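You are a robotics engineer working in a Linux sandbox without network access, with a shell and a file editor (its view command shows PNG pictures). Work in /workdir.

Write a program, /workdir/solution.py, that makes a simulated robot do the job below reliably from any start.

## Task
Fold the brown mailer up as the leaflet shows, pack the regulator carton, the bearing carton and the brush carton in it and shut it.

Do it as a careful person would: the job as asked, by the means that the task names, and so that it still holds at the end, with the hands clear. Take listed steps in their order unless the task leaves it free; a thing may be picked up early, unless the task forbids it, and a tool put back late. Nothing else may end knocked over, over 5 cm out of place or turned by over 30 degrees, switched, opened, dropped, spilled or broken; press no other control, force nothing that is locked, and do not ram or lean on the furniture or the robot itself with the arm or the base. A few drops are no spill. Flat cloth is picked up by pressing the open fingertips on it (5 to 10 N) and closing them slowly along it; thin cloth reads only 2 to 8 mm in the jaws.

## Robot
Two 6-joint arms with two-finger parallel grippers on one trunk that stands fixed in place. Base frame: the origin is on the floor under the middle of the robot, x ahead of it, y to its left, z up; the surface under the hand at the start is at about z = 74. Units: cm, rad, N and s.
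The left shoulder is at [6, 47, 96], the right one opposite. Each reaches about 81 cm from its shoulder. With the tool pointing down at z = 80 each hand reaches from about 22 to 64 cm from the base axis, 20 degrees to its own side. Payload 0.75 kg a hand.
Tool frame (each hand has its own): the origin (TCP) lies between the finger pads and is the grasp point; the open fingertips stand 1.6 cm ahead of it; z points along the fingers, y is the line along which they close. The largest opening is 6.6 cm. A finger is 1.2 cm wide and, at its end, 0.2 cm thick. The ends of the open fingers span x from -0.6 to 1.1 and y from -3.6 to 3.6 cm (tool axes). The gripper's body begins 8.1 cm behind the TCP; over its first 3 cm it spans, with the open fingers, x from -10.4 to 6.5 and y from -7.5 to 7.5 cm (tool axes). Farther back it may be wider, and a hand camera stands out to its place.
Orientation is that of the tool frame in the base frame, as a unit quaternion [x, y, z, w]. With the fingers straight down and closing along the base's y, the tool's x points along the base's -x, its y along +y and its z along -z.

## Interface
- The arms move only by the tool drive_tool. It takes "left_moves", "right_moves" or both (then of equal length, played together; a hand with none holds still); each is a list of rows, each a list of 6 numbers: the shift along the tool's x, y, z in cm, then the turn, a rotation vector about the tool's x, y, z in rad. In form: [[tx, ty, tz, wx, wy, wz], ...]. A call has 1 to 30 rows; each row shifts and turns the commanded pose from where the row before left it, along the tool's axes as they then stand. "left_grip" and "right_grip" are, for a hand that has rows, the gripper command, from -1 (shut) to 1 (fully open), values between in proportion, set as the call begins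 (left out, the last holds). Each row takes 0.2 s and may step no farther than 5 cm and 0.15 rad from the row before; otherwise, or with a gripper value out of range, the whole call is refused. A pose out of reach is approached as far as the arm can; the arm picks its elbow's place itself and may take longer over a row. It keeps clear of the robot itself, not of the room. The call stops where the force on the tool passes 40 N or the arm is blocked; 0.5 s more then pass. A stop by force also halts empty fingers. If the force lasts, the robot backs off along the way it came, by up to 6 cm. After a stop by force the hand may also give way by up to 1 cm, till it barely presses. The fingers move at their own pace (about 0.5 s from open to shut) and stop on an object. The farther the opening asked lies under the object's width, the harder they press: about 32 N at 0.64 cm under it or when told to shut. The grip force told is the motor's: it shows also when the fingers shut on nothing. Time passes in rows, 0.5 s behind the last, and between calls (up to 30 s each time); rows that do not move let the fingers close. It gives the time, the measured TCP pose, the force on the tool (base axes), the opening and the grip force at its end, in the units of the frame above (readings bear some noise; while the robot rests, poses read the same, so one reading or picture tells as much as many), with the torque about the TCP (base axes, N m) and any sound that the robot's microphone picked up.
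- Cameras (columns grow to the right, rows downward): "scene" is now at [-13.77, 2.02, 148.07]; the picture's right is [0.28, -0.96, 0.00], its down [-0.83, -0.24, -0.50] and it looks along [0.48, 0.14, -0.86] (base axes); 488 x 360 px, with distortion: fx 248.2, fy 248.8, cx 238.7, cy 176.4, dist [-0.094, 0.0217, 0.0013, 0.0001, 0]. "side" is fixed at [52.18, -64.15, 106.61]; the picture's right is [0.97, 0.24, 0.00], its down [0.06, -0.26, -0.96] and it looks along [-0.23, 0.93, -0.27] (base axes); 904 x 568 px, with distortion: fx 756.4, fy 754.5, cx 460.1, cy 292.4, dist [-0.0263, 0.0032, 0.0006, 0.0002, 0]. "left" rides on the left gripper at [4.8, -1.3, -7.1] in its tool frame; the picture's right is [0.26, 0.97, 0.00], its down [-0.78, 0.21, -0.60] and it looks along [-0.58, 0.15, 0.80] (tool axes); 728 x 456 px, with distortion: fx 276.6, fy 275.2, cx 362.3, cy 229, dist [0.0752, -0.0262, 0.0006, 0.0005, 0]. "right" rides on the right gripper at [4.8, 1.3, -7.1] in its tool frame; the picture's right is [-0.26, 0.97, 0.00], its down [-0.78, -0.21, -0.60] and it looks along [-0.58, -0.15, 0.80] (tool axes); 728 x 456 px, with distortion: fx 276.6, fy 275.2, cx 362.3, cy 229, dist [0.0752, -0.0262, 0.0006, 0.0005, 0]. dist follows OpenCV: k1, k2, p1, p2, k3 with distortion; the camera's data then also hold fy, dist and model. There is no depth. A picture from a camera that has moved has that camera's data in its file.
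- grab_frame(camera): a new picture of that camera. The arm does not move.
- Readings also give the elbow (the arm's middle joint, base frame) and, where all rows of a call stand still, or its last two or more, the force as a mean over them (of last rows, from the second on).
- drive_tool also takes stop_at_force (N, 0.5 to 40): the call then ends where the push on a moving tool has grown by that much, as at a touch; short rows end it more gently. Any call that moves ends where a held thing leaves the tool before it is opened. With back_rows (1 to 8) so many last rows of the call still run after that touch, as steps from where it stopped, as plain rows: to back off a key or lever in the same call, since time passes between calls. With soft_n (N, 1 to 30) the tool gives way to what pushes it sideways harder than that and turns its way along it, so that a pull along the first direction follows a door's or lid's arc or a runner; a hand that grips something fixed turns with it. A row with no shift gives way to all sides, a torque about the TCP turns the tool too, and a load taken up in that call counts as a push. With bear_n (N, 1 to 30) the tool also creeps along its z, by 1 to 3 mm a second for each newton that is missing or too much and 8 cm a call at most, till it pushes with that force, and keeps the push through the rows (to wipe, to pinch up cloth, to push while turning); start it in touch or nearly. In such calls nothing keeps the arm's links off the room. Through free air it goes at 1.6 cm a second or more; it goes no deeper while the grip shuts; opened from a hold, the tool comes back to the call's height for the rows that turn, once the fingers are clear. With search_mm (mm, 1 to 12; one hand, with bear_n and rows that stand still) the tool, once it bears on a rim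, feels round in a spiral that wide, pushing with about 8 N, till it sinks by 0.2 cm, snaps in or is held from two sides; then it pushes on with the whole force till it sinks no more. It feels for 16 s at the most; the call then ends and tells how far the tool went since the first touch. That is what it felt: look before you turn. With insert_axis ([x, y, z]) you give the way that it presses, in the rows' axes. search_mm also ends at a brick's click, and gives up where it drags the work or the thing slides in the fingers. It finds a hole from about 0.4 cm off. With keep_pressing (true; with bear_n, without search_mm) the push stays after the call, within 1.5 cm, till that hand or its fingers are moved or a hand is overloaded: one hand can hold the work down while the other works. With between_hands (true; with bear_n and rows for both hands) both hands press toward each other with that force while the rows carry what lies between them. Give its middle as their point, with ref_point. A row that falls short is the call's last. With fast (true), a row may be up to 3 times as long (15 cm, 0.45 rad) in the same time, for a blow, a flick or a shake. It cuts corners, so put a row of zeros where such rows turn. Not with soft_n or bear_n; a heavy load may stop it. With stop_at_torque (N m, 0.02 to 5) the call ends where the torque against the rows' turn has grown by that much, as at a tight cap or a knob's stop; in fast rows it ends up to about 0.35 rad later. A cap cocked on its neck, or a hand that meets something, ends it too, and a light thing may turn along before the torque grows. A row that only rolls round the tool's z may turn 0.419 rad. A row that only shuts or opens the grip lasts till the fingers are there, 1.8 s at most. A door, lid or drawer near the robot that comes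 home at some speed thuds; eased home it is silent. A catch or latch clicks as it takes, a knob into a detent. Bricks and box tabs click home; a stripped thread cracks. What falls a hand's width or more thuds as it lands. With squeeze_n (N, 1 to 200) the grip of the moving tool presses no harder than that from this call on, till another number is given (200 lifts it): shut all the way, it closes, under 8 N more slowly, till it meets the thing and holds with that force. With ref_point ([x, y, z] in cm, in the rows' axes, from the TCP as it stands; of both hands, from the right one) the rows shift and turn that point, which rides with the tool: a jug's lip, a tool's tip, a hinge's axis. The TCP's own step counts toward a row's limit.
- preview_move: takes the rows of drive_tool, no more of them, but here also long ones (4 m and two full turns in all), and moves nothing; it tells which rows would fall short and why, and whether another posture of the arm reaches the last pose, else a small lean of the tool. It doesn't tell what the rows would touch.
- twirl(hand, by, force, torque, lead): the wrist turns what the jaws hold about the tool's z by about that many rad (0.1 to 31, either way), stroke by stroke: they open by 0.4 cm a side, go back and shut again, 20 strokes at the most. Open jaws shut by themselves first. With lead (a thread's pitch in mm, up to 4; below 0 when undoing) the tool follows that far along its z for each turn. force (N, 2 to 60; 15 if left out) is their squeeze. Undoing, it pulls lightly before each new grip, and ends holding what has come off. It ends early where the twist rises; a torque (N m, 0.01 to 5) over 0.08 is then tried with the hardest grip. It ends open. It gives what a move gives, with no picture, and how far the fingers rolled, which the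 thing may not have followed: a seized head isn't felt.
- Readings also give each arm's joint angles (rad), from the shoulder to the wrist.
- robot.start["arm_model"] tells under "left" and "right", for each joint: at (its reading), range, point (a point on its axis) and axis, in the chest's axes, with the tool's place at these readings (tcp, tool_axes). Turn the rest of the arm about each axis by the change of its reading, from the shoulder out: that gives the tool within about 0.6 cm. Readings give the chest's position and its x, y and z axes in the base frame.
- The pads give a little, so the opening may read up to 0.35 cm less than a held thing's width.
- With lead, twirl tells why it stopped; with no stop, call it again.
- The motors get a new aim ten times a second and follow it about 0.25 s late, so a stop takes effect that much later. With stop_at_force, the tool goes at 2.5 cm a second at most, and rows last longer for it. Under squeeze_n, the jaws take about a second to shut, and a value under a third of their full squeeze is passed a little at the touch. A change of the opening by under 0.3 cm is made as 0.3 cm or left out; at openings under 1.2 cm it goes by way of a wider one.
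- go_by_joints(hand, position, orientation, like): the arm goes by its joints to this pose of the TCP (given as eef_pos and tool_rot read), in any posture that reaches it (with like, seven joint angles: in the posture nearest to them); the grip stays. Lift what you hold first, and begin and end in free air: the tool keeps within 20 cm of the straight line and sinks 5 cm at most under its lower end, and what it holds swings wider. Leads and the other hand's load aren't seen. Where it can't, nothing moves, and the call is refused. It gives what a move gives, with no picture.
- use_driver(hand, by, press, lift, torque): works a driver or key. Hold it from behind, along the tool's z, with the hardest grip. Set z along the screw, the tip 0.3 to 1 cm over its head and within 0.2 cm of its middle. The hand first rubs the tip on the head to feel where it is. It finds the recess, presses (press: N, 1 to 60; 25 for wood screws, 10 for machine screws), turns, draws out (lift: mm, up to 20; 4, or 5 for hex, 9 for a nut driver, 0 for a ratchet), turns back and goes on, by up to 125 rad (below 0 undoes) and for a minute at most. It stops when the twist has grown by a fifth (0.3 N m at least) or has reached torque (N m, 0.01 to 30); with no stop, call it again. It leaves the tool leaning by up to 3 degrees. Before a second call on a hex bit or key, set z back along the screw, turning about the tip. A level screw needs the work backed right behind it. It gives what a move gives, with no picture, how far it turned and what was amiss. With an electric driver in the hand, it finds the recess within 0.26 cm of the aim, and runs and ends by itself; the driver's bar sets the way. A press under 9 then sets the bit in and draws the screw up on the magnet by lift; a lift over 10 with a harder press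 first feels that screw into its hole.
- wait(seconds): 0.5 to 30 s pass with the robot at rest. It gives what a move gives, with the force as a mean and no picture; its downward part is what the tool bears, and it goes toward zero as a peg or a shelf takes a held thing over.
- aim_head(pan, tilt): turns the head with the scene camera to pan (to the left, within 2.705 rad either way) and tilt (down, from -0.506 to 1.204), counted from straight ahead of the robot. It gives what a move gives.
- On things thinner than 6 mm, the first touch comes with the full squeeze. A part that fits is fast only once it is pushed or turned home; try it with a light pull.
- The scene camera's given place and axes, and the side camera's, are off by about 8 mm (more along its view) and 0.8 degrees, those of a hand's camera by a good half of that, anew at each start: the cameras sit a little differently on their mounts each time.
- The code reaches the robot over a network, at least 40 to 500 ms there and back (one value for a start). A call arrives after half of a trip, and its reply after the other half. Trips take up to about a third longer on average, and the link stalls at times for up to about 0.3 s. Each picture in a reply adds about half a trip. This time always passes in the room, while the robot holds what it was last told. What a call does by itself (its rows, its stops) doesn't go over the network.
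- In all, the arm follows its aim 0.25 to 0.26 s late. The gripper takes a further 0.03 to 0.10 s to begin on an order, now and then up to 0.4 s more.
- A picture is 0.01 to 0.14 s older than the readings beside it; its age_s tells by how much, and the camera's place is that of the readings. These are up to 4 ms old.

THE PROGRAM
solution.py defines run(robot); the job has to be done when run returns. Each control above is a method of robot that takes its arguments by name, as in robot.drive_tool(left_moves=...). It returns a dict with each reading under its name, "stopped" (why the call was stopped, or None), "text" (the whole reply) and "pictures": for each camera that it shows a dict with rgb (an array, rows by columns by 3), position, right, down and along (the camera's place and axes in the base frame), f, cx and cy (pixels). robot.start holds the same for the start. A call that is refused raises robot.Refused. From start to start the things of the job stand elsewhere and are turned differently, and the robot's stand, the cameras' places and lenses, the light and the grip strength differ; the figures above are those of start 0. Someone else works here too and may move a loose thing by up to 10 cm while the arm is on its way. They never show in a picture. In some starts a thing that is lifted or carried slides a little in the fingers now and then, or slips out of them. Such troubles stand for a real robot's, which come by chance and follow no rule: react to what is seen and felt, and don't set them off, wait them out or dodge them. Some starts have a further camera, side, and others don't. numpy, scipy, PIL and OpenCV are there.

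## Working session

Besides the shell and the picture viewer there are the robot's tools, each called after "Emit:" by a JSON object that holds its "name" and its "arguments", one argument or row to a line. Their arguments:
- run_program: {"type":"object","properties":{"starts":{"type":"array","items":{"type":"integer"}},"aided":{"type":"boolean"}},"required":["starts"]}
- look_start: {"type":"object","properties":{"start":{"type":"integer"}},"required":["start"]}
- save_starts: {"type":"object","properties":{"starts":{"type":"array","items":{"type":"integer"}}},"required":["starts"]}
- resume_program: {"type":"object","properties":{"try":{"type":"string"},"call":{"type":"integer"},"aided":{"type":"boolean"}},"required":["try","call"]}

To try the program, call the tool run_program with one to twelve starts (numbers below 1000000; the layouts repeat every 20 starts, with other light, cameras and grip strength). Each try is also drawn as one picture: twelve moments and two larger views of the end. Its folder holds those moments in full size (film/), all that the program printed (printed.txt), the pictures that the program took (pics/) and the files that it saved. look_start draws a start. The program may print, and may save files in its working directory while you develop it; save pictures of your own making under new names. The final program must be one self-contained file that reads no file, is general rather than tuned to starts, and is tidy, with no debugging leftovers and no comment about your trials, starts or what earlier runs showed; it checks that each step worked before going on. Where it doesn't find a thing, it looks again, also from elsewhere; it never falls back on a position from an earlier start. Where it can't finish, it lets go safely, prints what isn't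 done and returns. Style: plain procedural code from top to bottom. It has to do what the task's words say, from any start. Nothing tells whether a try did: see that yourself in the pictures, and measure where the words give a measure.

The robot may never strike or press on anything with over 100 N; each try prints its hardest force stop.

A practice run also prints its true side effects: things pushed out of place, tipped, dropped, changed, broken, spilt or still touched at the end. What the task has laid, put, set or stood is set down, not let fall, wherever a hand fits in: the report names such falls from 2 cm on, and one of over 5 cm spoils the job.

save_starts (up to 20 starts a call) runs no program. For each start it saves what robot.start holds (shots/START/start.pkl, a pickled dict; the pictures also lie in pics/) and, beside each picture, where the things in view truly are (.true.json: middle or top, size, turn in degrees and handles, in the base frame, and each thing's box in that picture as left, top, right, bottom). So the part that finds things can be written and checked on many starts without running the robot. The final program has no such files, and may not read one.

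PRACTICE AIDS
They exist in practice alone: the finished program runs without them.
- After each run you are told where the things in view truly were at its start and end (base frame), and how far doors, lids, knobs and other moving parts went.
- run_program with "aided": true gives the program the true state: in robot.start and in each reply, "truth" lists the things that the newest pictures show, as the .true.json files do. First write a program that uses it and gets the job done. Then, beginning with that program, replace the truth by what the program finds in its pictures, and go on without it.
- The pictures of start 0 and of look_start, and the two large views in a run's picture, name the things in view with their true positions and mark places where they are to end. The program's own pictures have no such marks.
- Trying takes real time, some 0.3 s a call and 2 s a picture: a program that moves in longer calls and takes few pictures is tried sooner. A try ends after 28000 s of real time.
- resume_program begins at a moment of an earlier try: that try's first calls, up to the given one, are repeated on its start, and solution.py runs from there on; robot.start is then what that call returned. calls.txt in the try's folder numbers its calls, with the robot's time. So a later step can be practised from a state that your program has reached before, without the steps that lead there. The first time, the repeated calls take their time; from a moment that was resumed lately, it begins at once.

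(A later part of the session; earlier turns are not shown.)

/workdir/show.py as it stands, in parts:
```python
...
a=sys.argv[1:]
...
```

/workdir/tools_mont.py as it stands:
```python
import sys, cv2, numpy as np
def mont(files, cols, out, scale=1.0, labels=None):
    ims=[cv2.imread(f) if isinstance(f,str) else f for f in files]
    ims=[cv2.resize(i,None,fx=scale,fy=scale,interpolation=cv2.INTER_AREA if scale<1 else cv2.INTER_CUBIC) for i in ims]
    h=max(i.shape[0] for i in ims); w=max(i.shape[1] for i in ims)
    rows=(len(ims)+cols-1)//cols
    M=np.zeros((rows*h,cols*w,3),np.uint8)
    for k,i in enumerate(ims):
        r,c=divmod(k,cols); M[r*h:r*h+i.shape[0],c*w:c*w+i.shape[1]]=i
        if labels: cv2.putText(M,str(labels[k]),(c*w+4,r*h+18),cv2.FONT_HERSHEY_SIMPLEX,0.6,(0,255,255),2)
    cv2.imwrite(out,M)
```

```bash
cd /workdir; ls; cat runs/026_start10/log.txt
```

```text
__pycache__
dev.py
dry.py
geo.py
kin.py
matplotlib_free.py
mot.py
mot0.py
pics
plan.py
runs
shots
show.py
solution.py
start0
steps.py
tmp
tools_mont.py
vis0.py
  edge 1.04 -0.3 z -0.25 -0.22 load 5.0 2.0
    146 36 load 5 [38.2, 6.5, 74.2] -89.0 0 fw=89.3 bw=64.6 rwt=14.8 lwt=1.2 riw=21.4
    147 68 load 6 [38.2, 6.5, 74.1] -89.0 0 fw=89.0 bw=64.6 rwt=1.7 lwt=1.2 riw=66.9
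[16.43 -1.66  6.27]
    149 low [38.2, 6.5, 74.1] -89.0 0 fw=88.7 bw=64.6 rwt=-0.6 lwt=1.2 riw=74.3
[15.84 -1.64  6.24]
151 r aim [16.4  -1.    4.08] err [-1.24 -0.66  2.48] F [-2.  0.  5.] w 3.46 stopped in row 1 (right hand): the force on the tool passed its limit at 47 N (the readings are from after the
    151 1.5 [38.2, 6.5, 74.1] -89.0 0 fw=89.3 bw=64.6 lwt=1.2 riw=84.7
    153 pinch 0.04 [38.2, 6.5, 74.2] -89.0 0 fw=89.2 bw=64.6 rwt=-0.8 lwt=1.1 riw=106.1
```

```bash
cd /workdir; cat mot.py; cat geo.py
```

```text
import numpy as np, pickle, re
from kin import *
S = {}
STIFF = np.array([80., 280., 300., 40., 130., 20.])
SLACK = np.array([0.002, 0.010, 0.009, 0.005, 0.006, 0.004])
TABLE = 74.0
UP = np.array([0, 0, 1.])
OTHER = {'left': 'right', 'right': 'left'}
def V(*a): return np.array(a, float)
def unit(v):
    v = np.asarray(v, float); return v / np.linalg.norm(v)
def cs(a): return np.cos(np.radians(a)), np.sin(np.radians(a))
def turn(axis, a): return Rot.from_rotvec(np.radians(a) * unit(axis)).as_matrix()
def note(*a):
    if 'fake' in S: return
    print(*[np.round(x, 2) if isinstance(x, (np.ndarray, float)) else x for x in a], file=S['file'], flush=True)
def keep(r):
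    S['calls'] += 1
    if 'left_eef_pos' in r: S['r'] = {k: v for k, v in r.items() if k != 'pictures'}
    if 'truth' in r: S['T'].update({t['name'].replace('brown mailer', '').strip(): t for t in r['truth']})
    return r
def mark(name):
    S["stage"] = "after " + name
    if 'fake' in S: return
    note('MARK', name, S['calls'], 't', S['r']['time'])
    pickle.dump({k: v for k, v in S.items() if k != 'file'}, open(f'mark_{name}.pkl', 'wb'))
def restore(path):
    S.update(pickle.load(open(path, 'rb'))); S['file'] = open('log.txt', 'w')
def snap(tag):
    if 'fake' in S: S['fake'].check(tag)
    if 'fake' in S and tag in S['fake'].want: S['fake'].snap(tag)
def begin(robot):
    S.update(calls=-1, file=open('log.txt', 'w') if 'fake' not in S else None, T={}, ang={}, touching={}, moving=(), verbose=0); keep(robot.start)
    S['cmd'] = {h: pose(robot.start, h) for h in SIDE}
    S['off'] = {h: np.zeros(6) for h in SIDE}
    S['lead'] = {h: np.zeros(6) for h in SIDE}
    S['aim'] = {h: q_now(h) for h in SIDE}
    S['push'] = {h: np.zeros(3) for h in SIDE}
def q_now(h):
    q = joints(S['r'], h); p = fk(h, q)[0]
    return q + np.linalg.pinv(jac(h, q, p)[:3], 0.05) @ (S['r'][h + '_eef_pos'] - p) + S['off'][h]
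def tip_of(h, q):
    p, R = fk(h, q); return p + 1.6 * R[:, 2], R
def tip(h): return tip_of(h, q_now(h))
def aim(h): return (*tip_of(h, S['aim'][h]), S['push'][h])
def between(a, b, t):
    w = Rot.from_matrix(a[1].T @ b[1]).as_rotvec()
    fa, fb = [x[2] if len(x) > 2 else np.zeros(3) for x in (a, b)]
    return a[0] + (b[0] - a[0]) * t, a[1] @ Rot.from_rotvec(w * t).as_matrix(), fa + (fb - fa) * t
def steps(a, b, step, turn=0.105):
    fa, fb = [x[2] if len(x) > 2 else np.zeros(3) for x in (a, b)]
    return int(max(1, np.ceil(np.linalg.norm(b[0]-a[0]) / step + np.linalg.norm((fb - fa) * (1, 1, 0.5)) / 7), np.ceil(Rot.from_matrix(a[1].T @ b[1]).magnitude() / turn)))
def solve(h, t, near=None):
    q = ik(h, t[0] - 1.6 * t[1][:, 2], t[1], near)
    if q is None or (q - S['off'][h] < Q_LOW).any() or (q - S['off'][h] > Q_HIGH).any(): raise ValueError(f'{h} cannot reach {t[0].round(1)} {t[1][:,2].round(2)} {q}')
    return q
def move(robot, paths, grips={}, step=3.0, free=False, **opt):
    dense = {h: [aim(h)] for h in paths}
    for k in range(max(len(v) for v in paths.values())):
        ends = {h: (dense[h][-1], v[min(k, len(v)-1)]) for h, v in paths.items()}
        n = max(steps(a, b, step) for a, b in ends.values())
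        for h, (a, b) in ends.items():
            dense[h] += [between(a, b, (i+1)/n) for i in range(n)]
    plan = {}
    for h, v in dense.items():
        q, lead = S['aim'][h], S['lead'][h]; plan[h] = [(q, lead, S['cmd'][h], None)]
        for t in v[1:]:
            q2 = solve(h, t, q); lead = np.clip(lead + 4 * (q2 - q), -SLACK, SLACK); q = q2
            plan[h].append((q, lead, fk(h, q + lead - S['off'][h] + jac(h, q, t[0])[:3].T @ t[2] / 100 / STIFF), t[2]))
    for i0 in range(0, len(v) - 1, 30):
        args = dict(opt); S['rows'] = {}
        for h, v in plan.items():
            seg = [s[2] for s in v[i0:i0+31]]; S['rows'][h] = [s[0] for s in v[i0+1:i0+31]]
            args[h+'_moves'] = [[round(float(x), 5) for x in (*(a[1].T @ (b[0]-a[0])), *Rot.from_matrix(a[1].T @ b[1]).as_rotvec())] for a, b in zip(seg, seg[1:])]
            S['aim'][h], S['lead'][h], S['cmd'][h], S['push'][h] = v[i0 + len(seg) - 1]
            if h in grips: args[h+'_grip'] = grips[h]
        r = keep(robot.drive_tool(**args))
        extra = [l for l in r['text'].split('\n') if not re.match(r'stops so far|left_|right_|chest|head|time|(left|right) joints', l)]
        for h in (paths if S['verbose'] or extra else []): note(S['calls'], h[0], 'aim', local(aim(h)[0]), 'err', (tip(h)[0] - aim(h)[0]) @ rz(S['box'][2]), 'F', (r[h+'_contact_force'] @ rz(S['box'][2])).round(0), 'w', r[h+'_grip_width'], *[e[:110] for e in extra])
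        if r['stopped'] or 'short by' in r['text']:
            for h in SIDE:
                if h in paths or S['push'][h].any(): S['aim'][h], S['cmd'][h], S['lead'][h], S['push'][h] = q_now(h), pose(r, h), np.zeros(6), np.zeros(3)
            for h in paths:
                row = re.search(r'in row (\d+)', r['text'])
                if row and "row's line" in r['text']:
                    a, b = [s[2] for s in plan[h][i0 + int(row[1]) - 1:][:2]]
                    d = b[0] - a[0]
                    S['cmd'][h] = (a[0] + d * (d @ (pose(r, h)[0] - a[0])) / (d @ d + 1e-9), b[1])
            return False
    if free:
        for h in paths:
            S['cmd'][h] = between(S['cmd'][h], fk(h, q_now(h) - S['off'][h] + S['lead'][h]), 0.7)[:2]
    return True
def look(robot, c):
    return keep(robot.grab_frame(camera=c))['pictures'][c]
def local(p): return (p - V(*S['box'][:2], TABLE)) @ rz(S['box'][2])
def at(p, R, f=(0, 0, 0)):
    B = rz(S['box'][2]); return V(*S['box'][:2], TABLE) + B @ p, B @ R, B @ f
def sign(h): return -SIDE[h]
def tool(h, yaw, tilt, roll=0):
    s = sign(h); (c, n), (ct, st) = cs(yaw), cs(tilt)
    z, x = -V(s * c * st, n * st, ct), V(s * n, -c, 0)
    return np.column_stack([x, np.cross(z, x), z]) @ rz(np.radians(-s * roll))
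def swing(h, t):
    a, b = S['aim'][h], solve(h, t)
    return [tip_of(h, a + (b - a) * k) for k in np.linspace(0, 1, 2 + int(np.abs(b - a).max() / 0.11))[1:]]
def lifted(t, d, back=0): return t[0] + UP * d - t[1][:, 2] * back, t[1]
def feel(robot, h, force, shift=(0, 0, 0)):
    p, R = tip(h); S['aim'][h] = q_now(h); S['lead'][h] = np.zeros(6)
    return move(robot, {h: [(p + shift, R, np.asarray(force, float))]})
def rep(tag, *names):
    T = S['T']; m = T['']
    short = lambda n: ''.join(w[0] for w in n.split())
    note('   ', S['calls'], tag, m['centre'], m['yaw'], m['tilt'], ' '.join(f"{short(n)}={t['now']}" for n, t in T.items() if 'now' in t and abs(t['now']) > 0.25 and (not names or any(k in n for k in names))))
def true_box():
    if 'fake' in S: return
    T = S['T']; ax = T['right outer wall']['axis']; a, b = V(*T['right outer wall']['pivot']), V(*T['left outer wall']['pivot'])
    yaw = np.arctan2(*(a - b)[1::-1]); S['box'] = V(*T['']['centre'][:2], np.radians(T['']['yaw']) if abs(np.degrees(yaw) - T['']['yaw']) > 0.7 else yaw)
import numpy as np
from scipy.spatial.transform import Rotation as Rot
def sym(P): return [(u, v) for u, v in P] + [(-u, v) for u, v in P[::-1]]
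PANELS = {'base': (None, (0, 0), (0, 1), sym([(8.82, -5.65), (8.82, 5.65)])),
 'front': ('base', (0, -5.65), (0, -1), sym([(8.5, -5.65), (8.5, -12.55), (1.05, -12.55), (0.7, -11.8), (0.1, -11.5)])),
 'back': ('base', (0, 5.65), (0, 1), sym([(8.5, 5.65), (8.5, 12.55)])),
 'lid': ('back', (0, 12.55), (0, 1), sym([(7.7, 12.55), (7.7, 23.51)])),
 'tuck': ('lid', (0, 23.51), (0, 1), sym([(7.26, 23.51), (7.26, 27.4), (7.08, 28.3), (6.6, 29.05), (5.9, 29.55), (5.0, 29.72)]))}
for s, n in ((1, 'R'), (-1, 'L')):
    m = lambda P, t=1: [(s * u, t * v) for u, v in P]
    for t, w in ((-1, 'front'), (1, 'back')):
        PANELS[w + 'ear' + n] = (w, (8.5 * s, 0), (s, 0), m([(8.5, 5.83), (13.8, 5.83), (13.8, 10.73), (11.35, 12.13), (8.5, 12.3)], t))
    PANELS['outer' + n] = ('base', (8.82 * s, 0), (s, 0), m([(8.82, -5.78), (15.72, -5.78), (15.72, 5.78), (8.82, 5.78)]))
    PANELS['top' + n] = ('outer' + n, (15.72 * s, 0), (s, 0), m([(15.72, -5.45), (16.4, -5.45), (16.4, 5.45), (15.72, 5.45)]))
    PANELS['inner' + n] = ('top' + n, (16.4 * s, 0), (s, 0), m([(16.4, -5.4), (23.18, -5.1), (23.18, 5.1), (16.4, 5.4)]))
    PANELS['wing' + n] = ('lid', (7.7 * s, 0), (s, 0), m([(7.7, 12.7), (9.62, 13.23), (11.24, 14.37), (12.63, 15.88), (13.72, 17.49), (13.71, 20.69), (7.7, 22.8)]))
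def fold(name, ang):
    if name == 'base': return np.eye(3), np.zeros(3)
    parent, at, out, _ = PANELS[name]
    R0, t0 = fold(parent, ang); at = np.array([*at, 0.15])
    R = Rot.from_rotvec(np.radians(ang.get(name, 0)) * np.array([out[1], -out[0], 0.])).as_matrix()
    return R0 @ R, R0 @ (at - R @ at) + t0
def corners(name, ang):
    R, t = fold(name, ang); P = np.array(PANELS[name][3], float)
    return np.c_[P, np.full(len(P), 0.15)] @ R.T + t
```

```bash
cd /workdir; cat steps.py; cat solution.py; cat show.py
```

```text
from mot import *
from geo import *
U_, V_ = V(1, 0, 0), V(0, 1, 0)
BACK, FRONT = V(0, 5.65, 0.15), V(0, -5.65, 0.15)
LIDS = ('back', 'lid', 'wingL', 'tuck', 'wingR', 'backearL', 'backearR')
def goto(robot, h, t, grip=None):
    move(robot, {h: swing(h, t)}, {} if grip is None else {h: grip}, step=4.0, free=True)
def jaws(w): return min(1.0, w / 3.3 - 1)
def hold(robot, h, u, v, R, force=32):
    S['touching'][h] = ('base',)
    move(robot, {h: [at(V(u, v, 3), R), at(V(u, v, 1.2), R)]}, {h: -1}, free=True)
    move(robot, {h: [at(V(u, v, 0.5), R, (0, 0, -8))]}, step=0.4)
    feel(robot, h, -UP * force)
def let_go(robot, h, up=3):
    move(robot, {h: [tip(h), lifted(tip(h), up)]}, free=True); S['touching'][h] = ()
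def leaning(out, tilt, mount, aside=0):
    c, s = cs(tilt); z = -(out * s + UP * c); x = np.cross(UP, out); x = -x * np.sign(x @ mount)
    return turn(np.cross(UP, -x), aside) @ np.column_stack([x, np.cross(z, x), z])
def across(R, out): return -R[:, 1] * np.sign(R[:, 1] @ out)
def swung(t, hinge, axis, a):
    M = turn(axis, a); return hinge + M @ (t[0] - hinge), M @ t[1]
def width(h): return S['r'][h + '_grip_width']
def find_edge(robot, h, edge, out, R, w, force):
    B = rz(S['box'][2]); centre = edge + across(R, out) * w / 2
    move(robot, {h: [at(centre + 0.9 * out + z * UP, R) for z in (3, 1.0)]}, {h: jaws(w)}, free=True); slack = width(h)
    move(robot, {h: [at(centre + 0.9 * out + 0.1 * UP, R, -3 * UP)]}, step=0.45)
    feel(robot, h, -5 * UP)
    p = local(tip(h)[0]); R = B.T @ tip(h)[1]
    move(robot, {h: [at(p - 1.2 * out, R, -4 * UP), at(p - 1.2 * out, R, -5 * UP - 0.7 * force * out)]}, step=0.3)
    got = local(tip(h)[0]); note('  edge', (p - centre) @ out, (got - centre) @ out, 'z', p[2] - centre[2], got[2] - centre[2], 'load', 50 * (width(h) - slack), S['r'][h + '_finger_force'])
    return got, B.T @ tip(h)[1], slack
def flick(robot, h, edge, out, length, R, w, force):
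    p, R, slack = find_edge(robot, h, edge, out, R, w, force)
    way = lambda a: at(p + out * length * (cs(a)[0] - 1) + UP * length * cs(a)[1], R, -force * out * np.interp(a, (20, 36), (1, 0.7)))
    move(robot, {h: [(*way(0)[:2], way(0)[2] - 3 * UP)]})
    for part in ((4, 8, 12), (16, 20, 25), (30, 36)):
        move(robot, {h: [way(a) for a in part]}, step=0.3); rep(f'{part[-1]} load {50 * (width(h) - slack):.0f}')
    move(robot, {h: [tip(h), at(p + out * 0.3 + UP * 2, R), at(p + out + UP * 1.5, R)]}, step=1, free=True); rep('set')
def fold_over(robot, h, edge, out, length, R, w, upto, late=np.eye(3)):
    centre = edge + across(R, out) * w / 2
    move(robot, {h: [at(centre + 0.9 * out + 0.1 * UP, R, -3 * UP)]}, step=0.45); feel(robot, h, -4 * UP)
    base = edge + UP * (local(tip(h)[0])[2] - centre[2])
    def way(a, away=0):
        c, s = cs(a); f = np.interp(a, (30, 60), (4, 0)) * (away == 0); r = length + away - np.interp(a, (0, 40, 80), (0.4, 0.7, 1.3))
        off = np.interp(a, (40, 90), (0, 0.2)); M = between((base, np.eye(3)), (base, late), np.interp(a, (80, 140), (0, 1)))[1]
        return at(base + out * (r * c + off * s - length) + UP * (r * s - off * c + 0.2 * (1 - c)) + M @ across(R, out) * w / 2, M @ R, -f * out)
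    move(robot, {h: [(*way(0)[:2], way(0)[2] - 4 * UP)] + [way(a) for a in (8, 16, 24, 32, 40)]}, step=0.5); rep('40')
    move(robot, {h: [way(a) for a in np.linspace(40, upto, 2 + int((upto - 40) / 9))[1:]]}, step=1.2); rep(upto)
    return way
def lift_back(robot):
    h, g = 'left', 'right'
    edge, out, length = V(-13.72, 19.1, 0), -U_, 6.02
    R = leaning(out, 5, V_, -20); Rg = tool(g, -40, 32, 185)
    goto(robot, h, at(edge + V(0, 0, 9), R)); goto(robot, g, at(V(5, 13, 8), tool(g, 15, 38)))
    hold(robot, g, 5, 14, tool(g, 15, 38))
    look(robot, 'scene'); S['moving'] = LIDS
    flick(robot, h, edge, out, length, R, 4.4, 11)
    way = fold_over(robot, h, edge, out, length, R, 4.4, 70); snap('b0')
    move(robot, {h: [way(55, 0.01), way(40, 0.5), way(30, 3.5)]}, free=True); rep('set')
    let_go(robot, g, 6); goto(robot, g, at(V(3, -2, 9), Rg)); hold(robot, g, 2, -1, Rg)
    hinge = edge - out * length + 0.15 * UP; axis = np.cross(out, UP)
    flap = lambda a, r: swung((hinge + r * out, leaning(out, 90, V_)), hinge, axis, a)
    move(robot, {h: [at(*flap(40, 8.5)), at(*flap(40, 4.0))]}, {h: jaws(4.4)}, step=1.2); rep('in'); snap('b1')
    move(robot, {h: [at(*flap(40, 4.0))] * 5}, {h: -1}); rep('pinch'); assert 'fake' in S or S['r'][h + '_grip_width'] > 0.02
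    grip = lambda a: at(*swung(flap(np.interp(a, (0, 20, 50), (40, 40, 5)), 4.0), BACK, U_, a))
    move(robot, {h: [grip(a) for a in (10, 20, 30, 40, 50)]}, step=1.5); rep('50')
    move(robot, {h: [grip(a) for a in (60, 70, 80, 90, 96)]}, step=2); rep('100'); S['ang'].update(back=96); snap('b2')
    move(robot, {h: [grip(a) for a in (90, 80, 70, 60, 48)]}, step=2)
    move(robot, {h: [grip(48)] * 3 + [lifted(grip(48), 0, 6)]}, {h: 0.5}, free=True); rep('free'); S['ang'].update(back=42); S['moving'] = ()
def carry(robot, h, held, goal):
    start = S['box'].copy(); path = []
    for k in np.linspace(0, 1, 5)[1:]:
        S['box'] = start + (goal - start) * k; path.append(at(held[0] + 0.4 * UP, held[1]))
    move(robot, {h: path + [at(*held)]}, step=1.0); rep('carried')
def fetch(robot, goal):
    h, g = 'left', 'right'
    held = lambda a, u=-5.3: swung((V(u, 25.9, 0.15), leaning(-U_, 90, -V_)), BACK, U_, a)
    grip = lambda a, u=-5.3: at(*held(a, u))
    goto(robot, h, at(V(-22, 4, 20), tool(h, 0, 20, 160)))
    goto(robot, h, grip(42, -12), 1); snap('d0'); S['moving'] = LIDS
    move(robot, {h: [grip(42)]}); move(robot, {h: [grip(42)] * 5}, {h: -1}); rep('pinch'); assert 'fake' in S or S['r'][h + '_grip_width'] > 0.02
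    let_go(robot, g, 8)
    R = tool(g, 10, 38)
    goto(robot, g, at(V(17, 0, 11), tool(g, 10, 25, 90))); goto(robot, g, at(V(17, 0, 8), R))
    carry(robot, h, held(42), goal)
    move(robot, {h: [grip(42)] * 3 + [grip(42, -14)]}, {h: 1}, free=True); S['moving'] = ()
    look(robot, 'scene'); true_box()
    hold(robot, g, 14.8, 0, R)
def on_wall(side, a, r, u, off):
    c, s = cs(a)
    return V(u, side * (5.65 + r * c + off * s), 0.15 + r * s - off * c)
def settle(robot, h, t, n=2, most=1.0):
    for _ in range(n):
        miss = t[0] - tip(h)[0]
        if np.linalg.norm(miss) < 0.25: break
        move(robot, {h: [(aim(h)[0] + miss * min(1, most / np.linalg.norm(miss)), t[1], aim(h)[2])]}, step=0.5)
        rep(f"miss {(tip(h)[0] - t[0]).round(2)} F {S['r'][h + '_contact_force']}", 'front', 'back')
def normal(side, a): return V(0, -side * cs(a)[1], cs(a)[0])
def overfold_back(robot, top=156):
    h = 'left'
    way = lambda a, r, tilt, u=-4.5, off=0.6: at(on_wall(1, a, r, u, off), tool(h, np.interp(a, (35, 80), (-3, 10)), tilt, 90), normal(1, a) * np.clip(a - 40, 0, 120) * 0.24 / r)
    goto(robot, h, way(50, 22, 70, -17), -1); goto(robot, h, way(33, 19, 82, -15)); S['moving'] = LIDS
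    path = [(50, 19.5, 82), (65, 19.5, 82), (80, 19.5, 82), (95, 19.5, 80), (108, 19, 72), (120, 17, 62), (130, 13, 52), (138, 9.5, 44), (145, 7.0, 38)]
    move(robot, {h: [way(33, 19, 82)] + [way(*p) for p in path]}, step=2); rep('152'); S['ang'].update(back=152); snap('d1')
    end = way(top, 6.2, 35, off=0.45)
    move(robot, {h: [end]}, step=0.5); settle(robot, h, end, 3); look(robot, 'side'); rep('top'); S['ang'].update(back=top); snap('d2')
    move(robot, {h: [way(*p) for p in path[:1:-1]] + [way(75, 19.5, 82), way(75, 19.5, 82, -15)]}, step=2, free=True); look(robot, 'side'); rep('free')
    S['ang'].update(back=85); S['moving'] = ()
def fold_front(robot, top=156):
    h = 'left'; R = leaning(-V_, 5, -U_); edge = V(4, -12.55, 0)
    goto(robot, h, at(V(-20, -6, 20), tool(h, 0, 20, 60))); goto(robot, h, at(V(-12, -9, 14), R)); goto(robot, h, at(V(4, -9, 8), R))
    S['moving'] = ('front', 'frontearL', 'frontearR')
    flick(robot, h, edge, -V_, 6.9, R, 6.0, 13)
    way = fold_over(robot, h, edge, -V_, 6.9, R, 6.0, 110); S['ang'].update(front=110); snap('f0')
    move(robot, {h: [way(a) for a in range(100, 49, -10)] + [lifted(way(45), 6)]}, free=True); rep('free'); S['ang'].update(front=52)
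    R = leaning(-V_, 12, -U_); way = lambda a, r=5.4, off=0.5: at(on_wall(-1, a, r, 4, off), R, normal(-1, a) * np.clip(a - 50, 0, 120) * 0.27 / r)
    goto(robot, h, at(V(4, -12, 9), R), -1)
    move(robot, {h: [at(V(4, -11.7, 4.2), R)] + [way(a) for a in range(80, 141, 10)]}, step=1.5); rep('150')
    end = way(top, off=0.25)
    move(robot, {h: [end]}, step=0.5); settle(robot, h, end, 3); rep('top'); S['ang'].update(front=top); snap('f1')
    move(robot, {h: [way(a) for a in range(140, 69, -10)] + [at(V(4, -10, 10), R)]}, step=1.5, free=True); rep('free'); S['ang'].update(front=85); S['moving'] = ()
def on_ear(h, side, e, r, off, z):
    c, n = cs(e)
    return V(sign(h) * (8.5 + r * c + off * n), side * (5.8 - r * n + off * c), z)
def push_ear(robot, h, side, top=160):
    name = ('back' if side > 0 else 'front') + 'ear' + h[0].upper(); S['moving'] = (name,); wall = name[:-4]
    def way(e, r=4.3, off=0.75):
        f = lambda *y: np.interp(e, (30, 90, 120, 160), y)
        R = tool(h, f(5, -10, -14, -15), 58, 76) if side > 0 else tool(h, f(-20, -10, 0, 8), f(48, 54, 57, 54), f(60, 75, 80, 100))
        z = 3.4 if side > 0 else 2.9
        return at(on_ear(h, side, e, r, off, z) + V_ * side * z * f(0.1, 0.12, 0.25, 0.4), R, -V(sign(h) * cs(e)[1], side * cs(e)[0], 0) * np.interp(e, (0, 155), (0, 2.5)))
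    goto(robot, h, lifted(way(0, 12, 1), 5), -1)
    move(robot, {h: [way(0, 9, 3.6), way(-20, 4.4, 2)]}); snap(name + '0')
    for part in ((-20, 0, 15, 30), (45, 60, 75, 90), (105, 120, 135), (145, top)):
        move(robot, {h: [way(e) for e in part]}, step=1.0); rep(part[-1], wall); S['ang'][name] = part[-1]; snap(name + str(part[-1]))
    move(robot, {h: [way(e) for e in (140, 120, 100, 80)] + [lifted(way(80, 4, 9), 3)]}, step=1.5, free=True); rep('free', wall); S['ang'][name] = 88; S['moving'] = ()
def right_wall(robot, h, side, top=93):
    R = tool(h, 20, 58, 10) if side > 0 else tool(h, -25, 52, 60)
    way = lambda a, u=7.3: at(on_wall(side, a, 5.3, sign(h) * u, 0.6), R); S['moving'] = ('front', 'back')
    goto(robot, h, at(V(sign(h) * 21, 0, 9), tool(h, 0, 52, 60)), -1); goto(robot, h, lifted(way(50, 20), 4))
    move(robot, {h: [way(50, 14), way(50), way(70), way(top)]}, step=1.5); rep('pushed', 'front', 'back')
    move(robot, {h: [way(70), way(55), lifted(way(50, 20), 4)]}, free=True); rep('free', 'front', 'back'); S['moving'] = ()
def home(robot, h, grip=None):
    goto(robot, h, at(V(sign(h) * 22, -3, 14), tool(h, 0, 12, 90)), grip)
def hold_front(robot, h, u=5.2, force=18):
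    s = sign(h); R = leaning(-V_, 0, s * U_, 0); R = turn(V_, s * 17) @ R; p = V(s * u, -5.65, 4.3); S['touching'][h] = ('front',)
    goto(robot, h, at(p + V(s * 2, -1, 9), R), jaws(4))
    move(robot, {h: [at(p + V(0, -0.5, 0), R)]}, free=True)
    move(robot, {h: [at(p, R)] * 5}, {h: -1}); rep(f'held {width(h)}')
    feel(robot, h, -UP * force); rep('pressed')
def raise_side(robot, h):
    s = sign(h); out = s * U_; N = h[0].upper(); S['moving'] = ('outer' + N, 'top' + N, 'inner' + N)
    edge = V(s * 23.18, -1.0, 0); R0 = leaning(out, 5, -V_); w, force, length = 4.4, 11, 7.1
    goto(robot, h, at(edge + 9 * UP, R0))
    p, R, slack = find_edge(robot, h, edge, out, R0, w, force)
    way = lambda a: at(p + out * length * (cs(a)[0] - 1) + UP * (length * cs(a)[1] - np.interp(a, (40, 70), (0, 1.2))), R, -force * out * np.interp(a, (20, 36, 70), (1, 0.7, 0.15)))
    move(robot, {h: [(*way(0)[:2], way(0)[2] - 3 * UP)]})
    move(robot, {h: [way(a) for a in (4, 8, 12, 16, 20, 25, 30, 36)]}, step=0.3); rep(f'36 load {50 * (width(h) - slack):.0f}', 'wall')
    move(robot, {h: [way(a) for a in (44, 52, 60, 68)]}, step=0.5); rep(f'68 load {50 * (width(h) - slack):.0f}', 'wall')
    R = leaning(out, 0, -V_)
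    held = lambda a: at(V(s * (8.82 + 6.9 * cs(a)[0] + 0.68 * cs(a)[0]), -1, 3.6 + 6.9 * cs(a)[1] + 0.68 * cs(45 + a / 2)[1]), R)
    look(robot, 'side'); note(local(tip(h)[0])); move(robot, {h: [held(0)]}, step=0.5); rep('low', 'wall'); look(robot, 'side'); note(local(tip(h)[0]))
    move(robot, {h: [held(0)] * 3}, {h: jaws(1.5)}); rep('1.5', 'wall'); look(robot, 'side'); move(robot, {h: [held(0)] * 6}, {h: -1}, squeeze_n=20); rep(f'pinch {width(h)}', 'wall'); look(robot, 'side'); assert 'fake' in S or width(h) > 0.05
    move(robot, {h: [held(a) for a in (10, 20, 30, 40, 50, 60)]}, step=1); rep('60', 'wall', 'ear')
    move(robot, {h: [held(a) for a in (70, 80, 90)]}, step=1); rep('90', 'wall', 'ear'); snap('s0')
    move(robot, {h: [held(a) for a in (75, 60, 45)]}, step=1)
    move(robot, {h: [held(45)] * 3 + [(held(45)[0] + rz(S['box'][2]) @ V(s * 2, 0, 5), held(45)[1])]}, {h: 1}, free=True); rep('free', 'wall', 'ear')
    S['ang'].update({'outer' + N: 40, 'top' + N: 12, 'inner' + N: 12}); S['moving'] = ()
def roll_side(robot, h):
    s = sign(h); out = s * U_; N = h[0].upper(); parts = ('outer' + N, 'top' + N, 'inner' + N)
    def way(u, z, tilt, w=6.6, f=(0, 0, 0)):
        R = tool(h, 0, tilt, np.interp(tilt, (15, 30, 42), (180, 163, 140)))
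        return at(V(s * u, -1.6, z) + across(R, out * cs(tilt)[0] - UP * cs(tilt)[1]) * w / 2 * (1, 0, 1), R, f)
    goto(robot, h, at(V(s * 24, -3, 17), tool(h, 0, 12, 90))); goto(robot, h, way(26, 6, 42), 1); S['moving'] = parts
    move(robot, {h: [way(22, 4.5, 42), way(16, 4.5, 42), way(13, 4.7, 42)]}, step=1.5); rep('first', 'wall'); snap('r0')
    move(robot, {h: [way(10.5, 5, 42), way(9.2, 5, 42, f=-3 * out)]}, {h: 1}, step=1); rep('up', 'wall', 'ear'); S['ang'].update(zip(parts, (90, 35, 35))); snap('r1')
    move(robot, {h: [way(8.9, 5, t, f=-3 * out) for t in (36, 30)]}, step=1); rep('40', 'wall', 'ear'); S['ang'].update(zip(parts, (90, 40, 40))); snap('r2')
    move(robot, {h: [way(8.9, 5, t, f=-2 * out) for t in (22, 15)] + [way(8.9, 4.6, 3, f=-UP * 2)]}, step=1); rep('3', 'wall', 'ear'); S['ang'].update(zip(parts, (90, 55, 55))); snap('r3'); look(robot, 'side')
    for w, z in ((5.2, 3.7), (3.8, 3.0), (2.4, 2.4), (0, 2.2)):
        move(robot, {h: [way(9.0, z, 0, max(w, 1.0))] * 4}, {h: jaws(w)}); rep(f"w {width(h)} {S['r'][h + '_finger_force']}", 'wall', 'ear')
    S['ang'].update(zip(parts, (90, 90, 90))); snap('r4'); look(robot, 'side')
    move(robot, {h: [way(9.0, 2.2, 0, 1)] * 3}, {h: jaws(3.5)}); rep('opened', 'wall', 'ear')
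    move(robot, {h: [way(9.0, 12, 0, 1)]}, free=True); rep('free'); S['moving'] = ()
import sys; sys.path.insert(0,'/workdir')
from steps import *
def run(robot):
    begin(robot)
    if 'fake' in S:
        S['box']=V(38.5,6.4,np.radians(-90)); S['ang']=dict(front=85,back=80,frontearL=85,frontearR=85,backearL=80,backearR=80); home(robot,'right'); home(robot,'left')
    else: restore('/workdir/runs/024_start10/mark_h.pkl')
    if 'fake' in S: hold_front(robot,'left')
    raise_side(robot,'right'); look(robot,'side'); mark('s1')
    roll_side(robot,'right'); look(robot,'side'); look(robot,'right'); mark('s2')
import sys,glob,os,cv2
from tools_mont import mont
# usage: show.py [run-glob] cam cols scale [x0 y0 x1 y1] ; newest run by default
a=sys.argv[1:]
d=sorted(glob.glob('runs/'+(a[0] if a[0]!='-' else '')+'*'))[-1]
fs=[f for f in sorted(glob.glob(d+'/pics/*.png')) if any(f.endswith('_'+c+'.png') for c in a[1].split(',')) and not os.path.basename(f).startswith('000')]
sel=os.environ.get('SEL')
if sel: fs=eval('fs['+sel+']') if ':' in sel else [f for f in fs if int(os.path.basename(f).split('_')[0]) in eval('['+sel+']')]
ims=[cv2.imread(f) for f in fs]
if len(a)>4: x0,y0,x1,y1=map(int,a[4:8]); ims=[i[y0:y1,x0:x1] for i in ims]
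mont(ims,int(a[2]),'tmp/a.png',scale=float(a[3]),labels=[os.path.basename(f)[:-4] for f in fs]); print(d,len(fs))
```

```bash
cd /workdir; python show.py - side 2 1.0; python -c "
import cv2; print(cv2.imread('tmp/a.png').shape)"; ls runs/026_start10/pics; tail -12 runs/026_start10/calls.txt
```

```text
runs/026_start10 4
(1136, 1808, 3)
192_side.json
192_side.png
194_side.json
194_side.png
196_side.json
196_side.png
198_side.json
198_side.png
143 307.9 s drive_tool
144 309.7 s drive_tool
145 310.5 s drive_tool
146 314.9 s drive_tool
147 317.0 s drive_tool
148 317.1 s grab_frame
149 318.4 s drive_tool
150 318.5 s grab_frame
151 319.3 s drive_tool
152 319.4 s grab_frame
153 321.2 s drive_tool
154 321.2 s grab_frame
```

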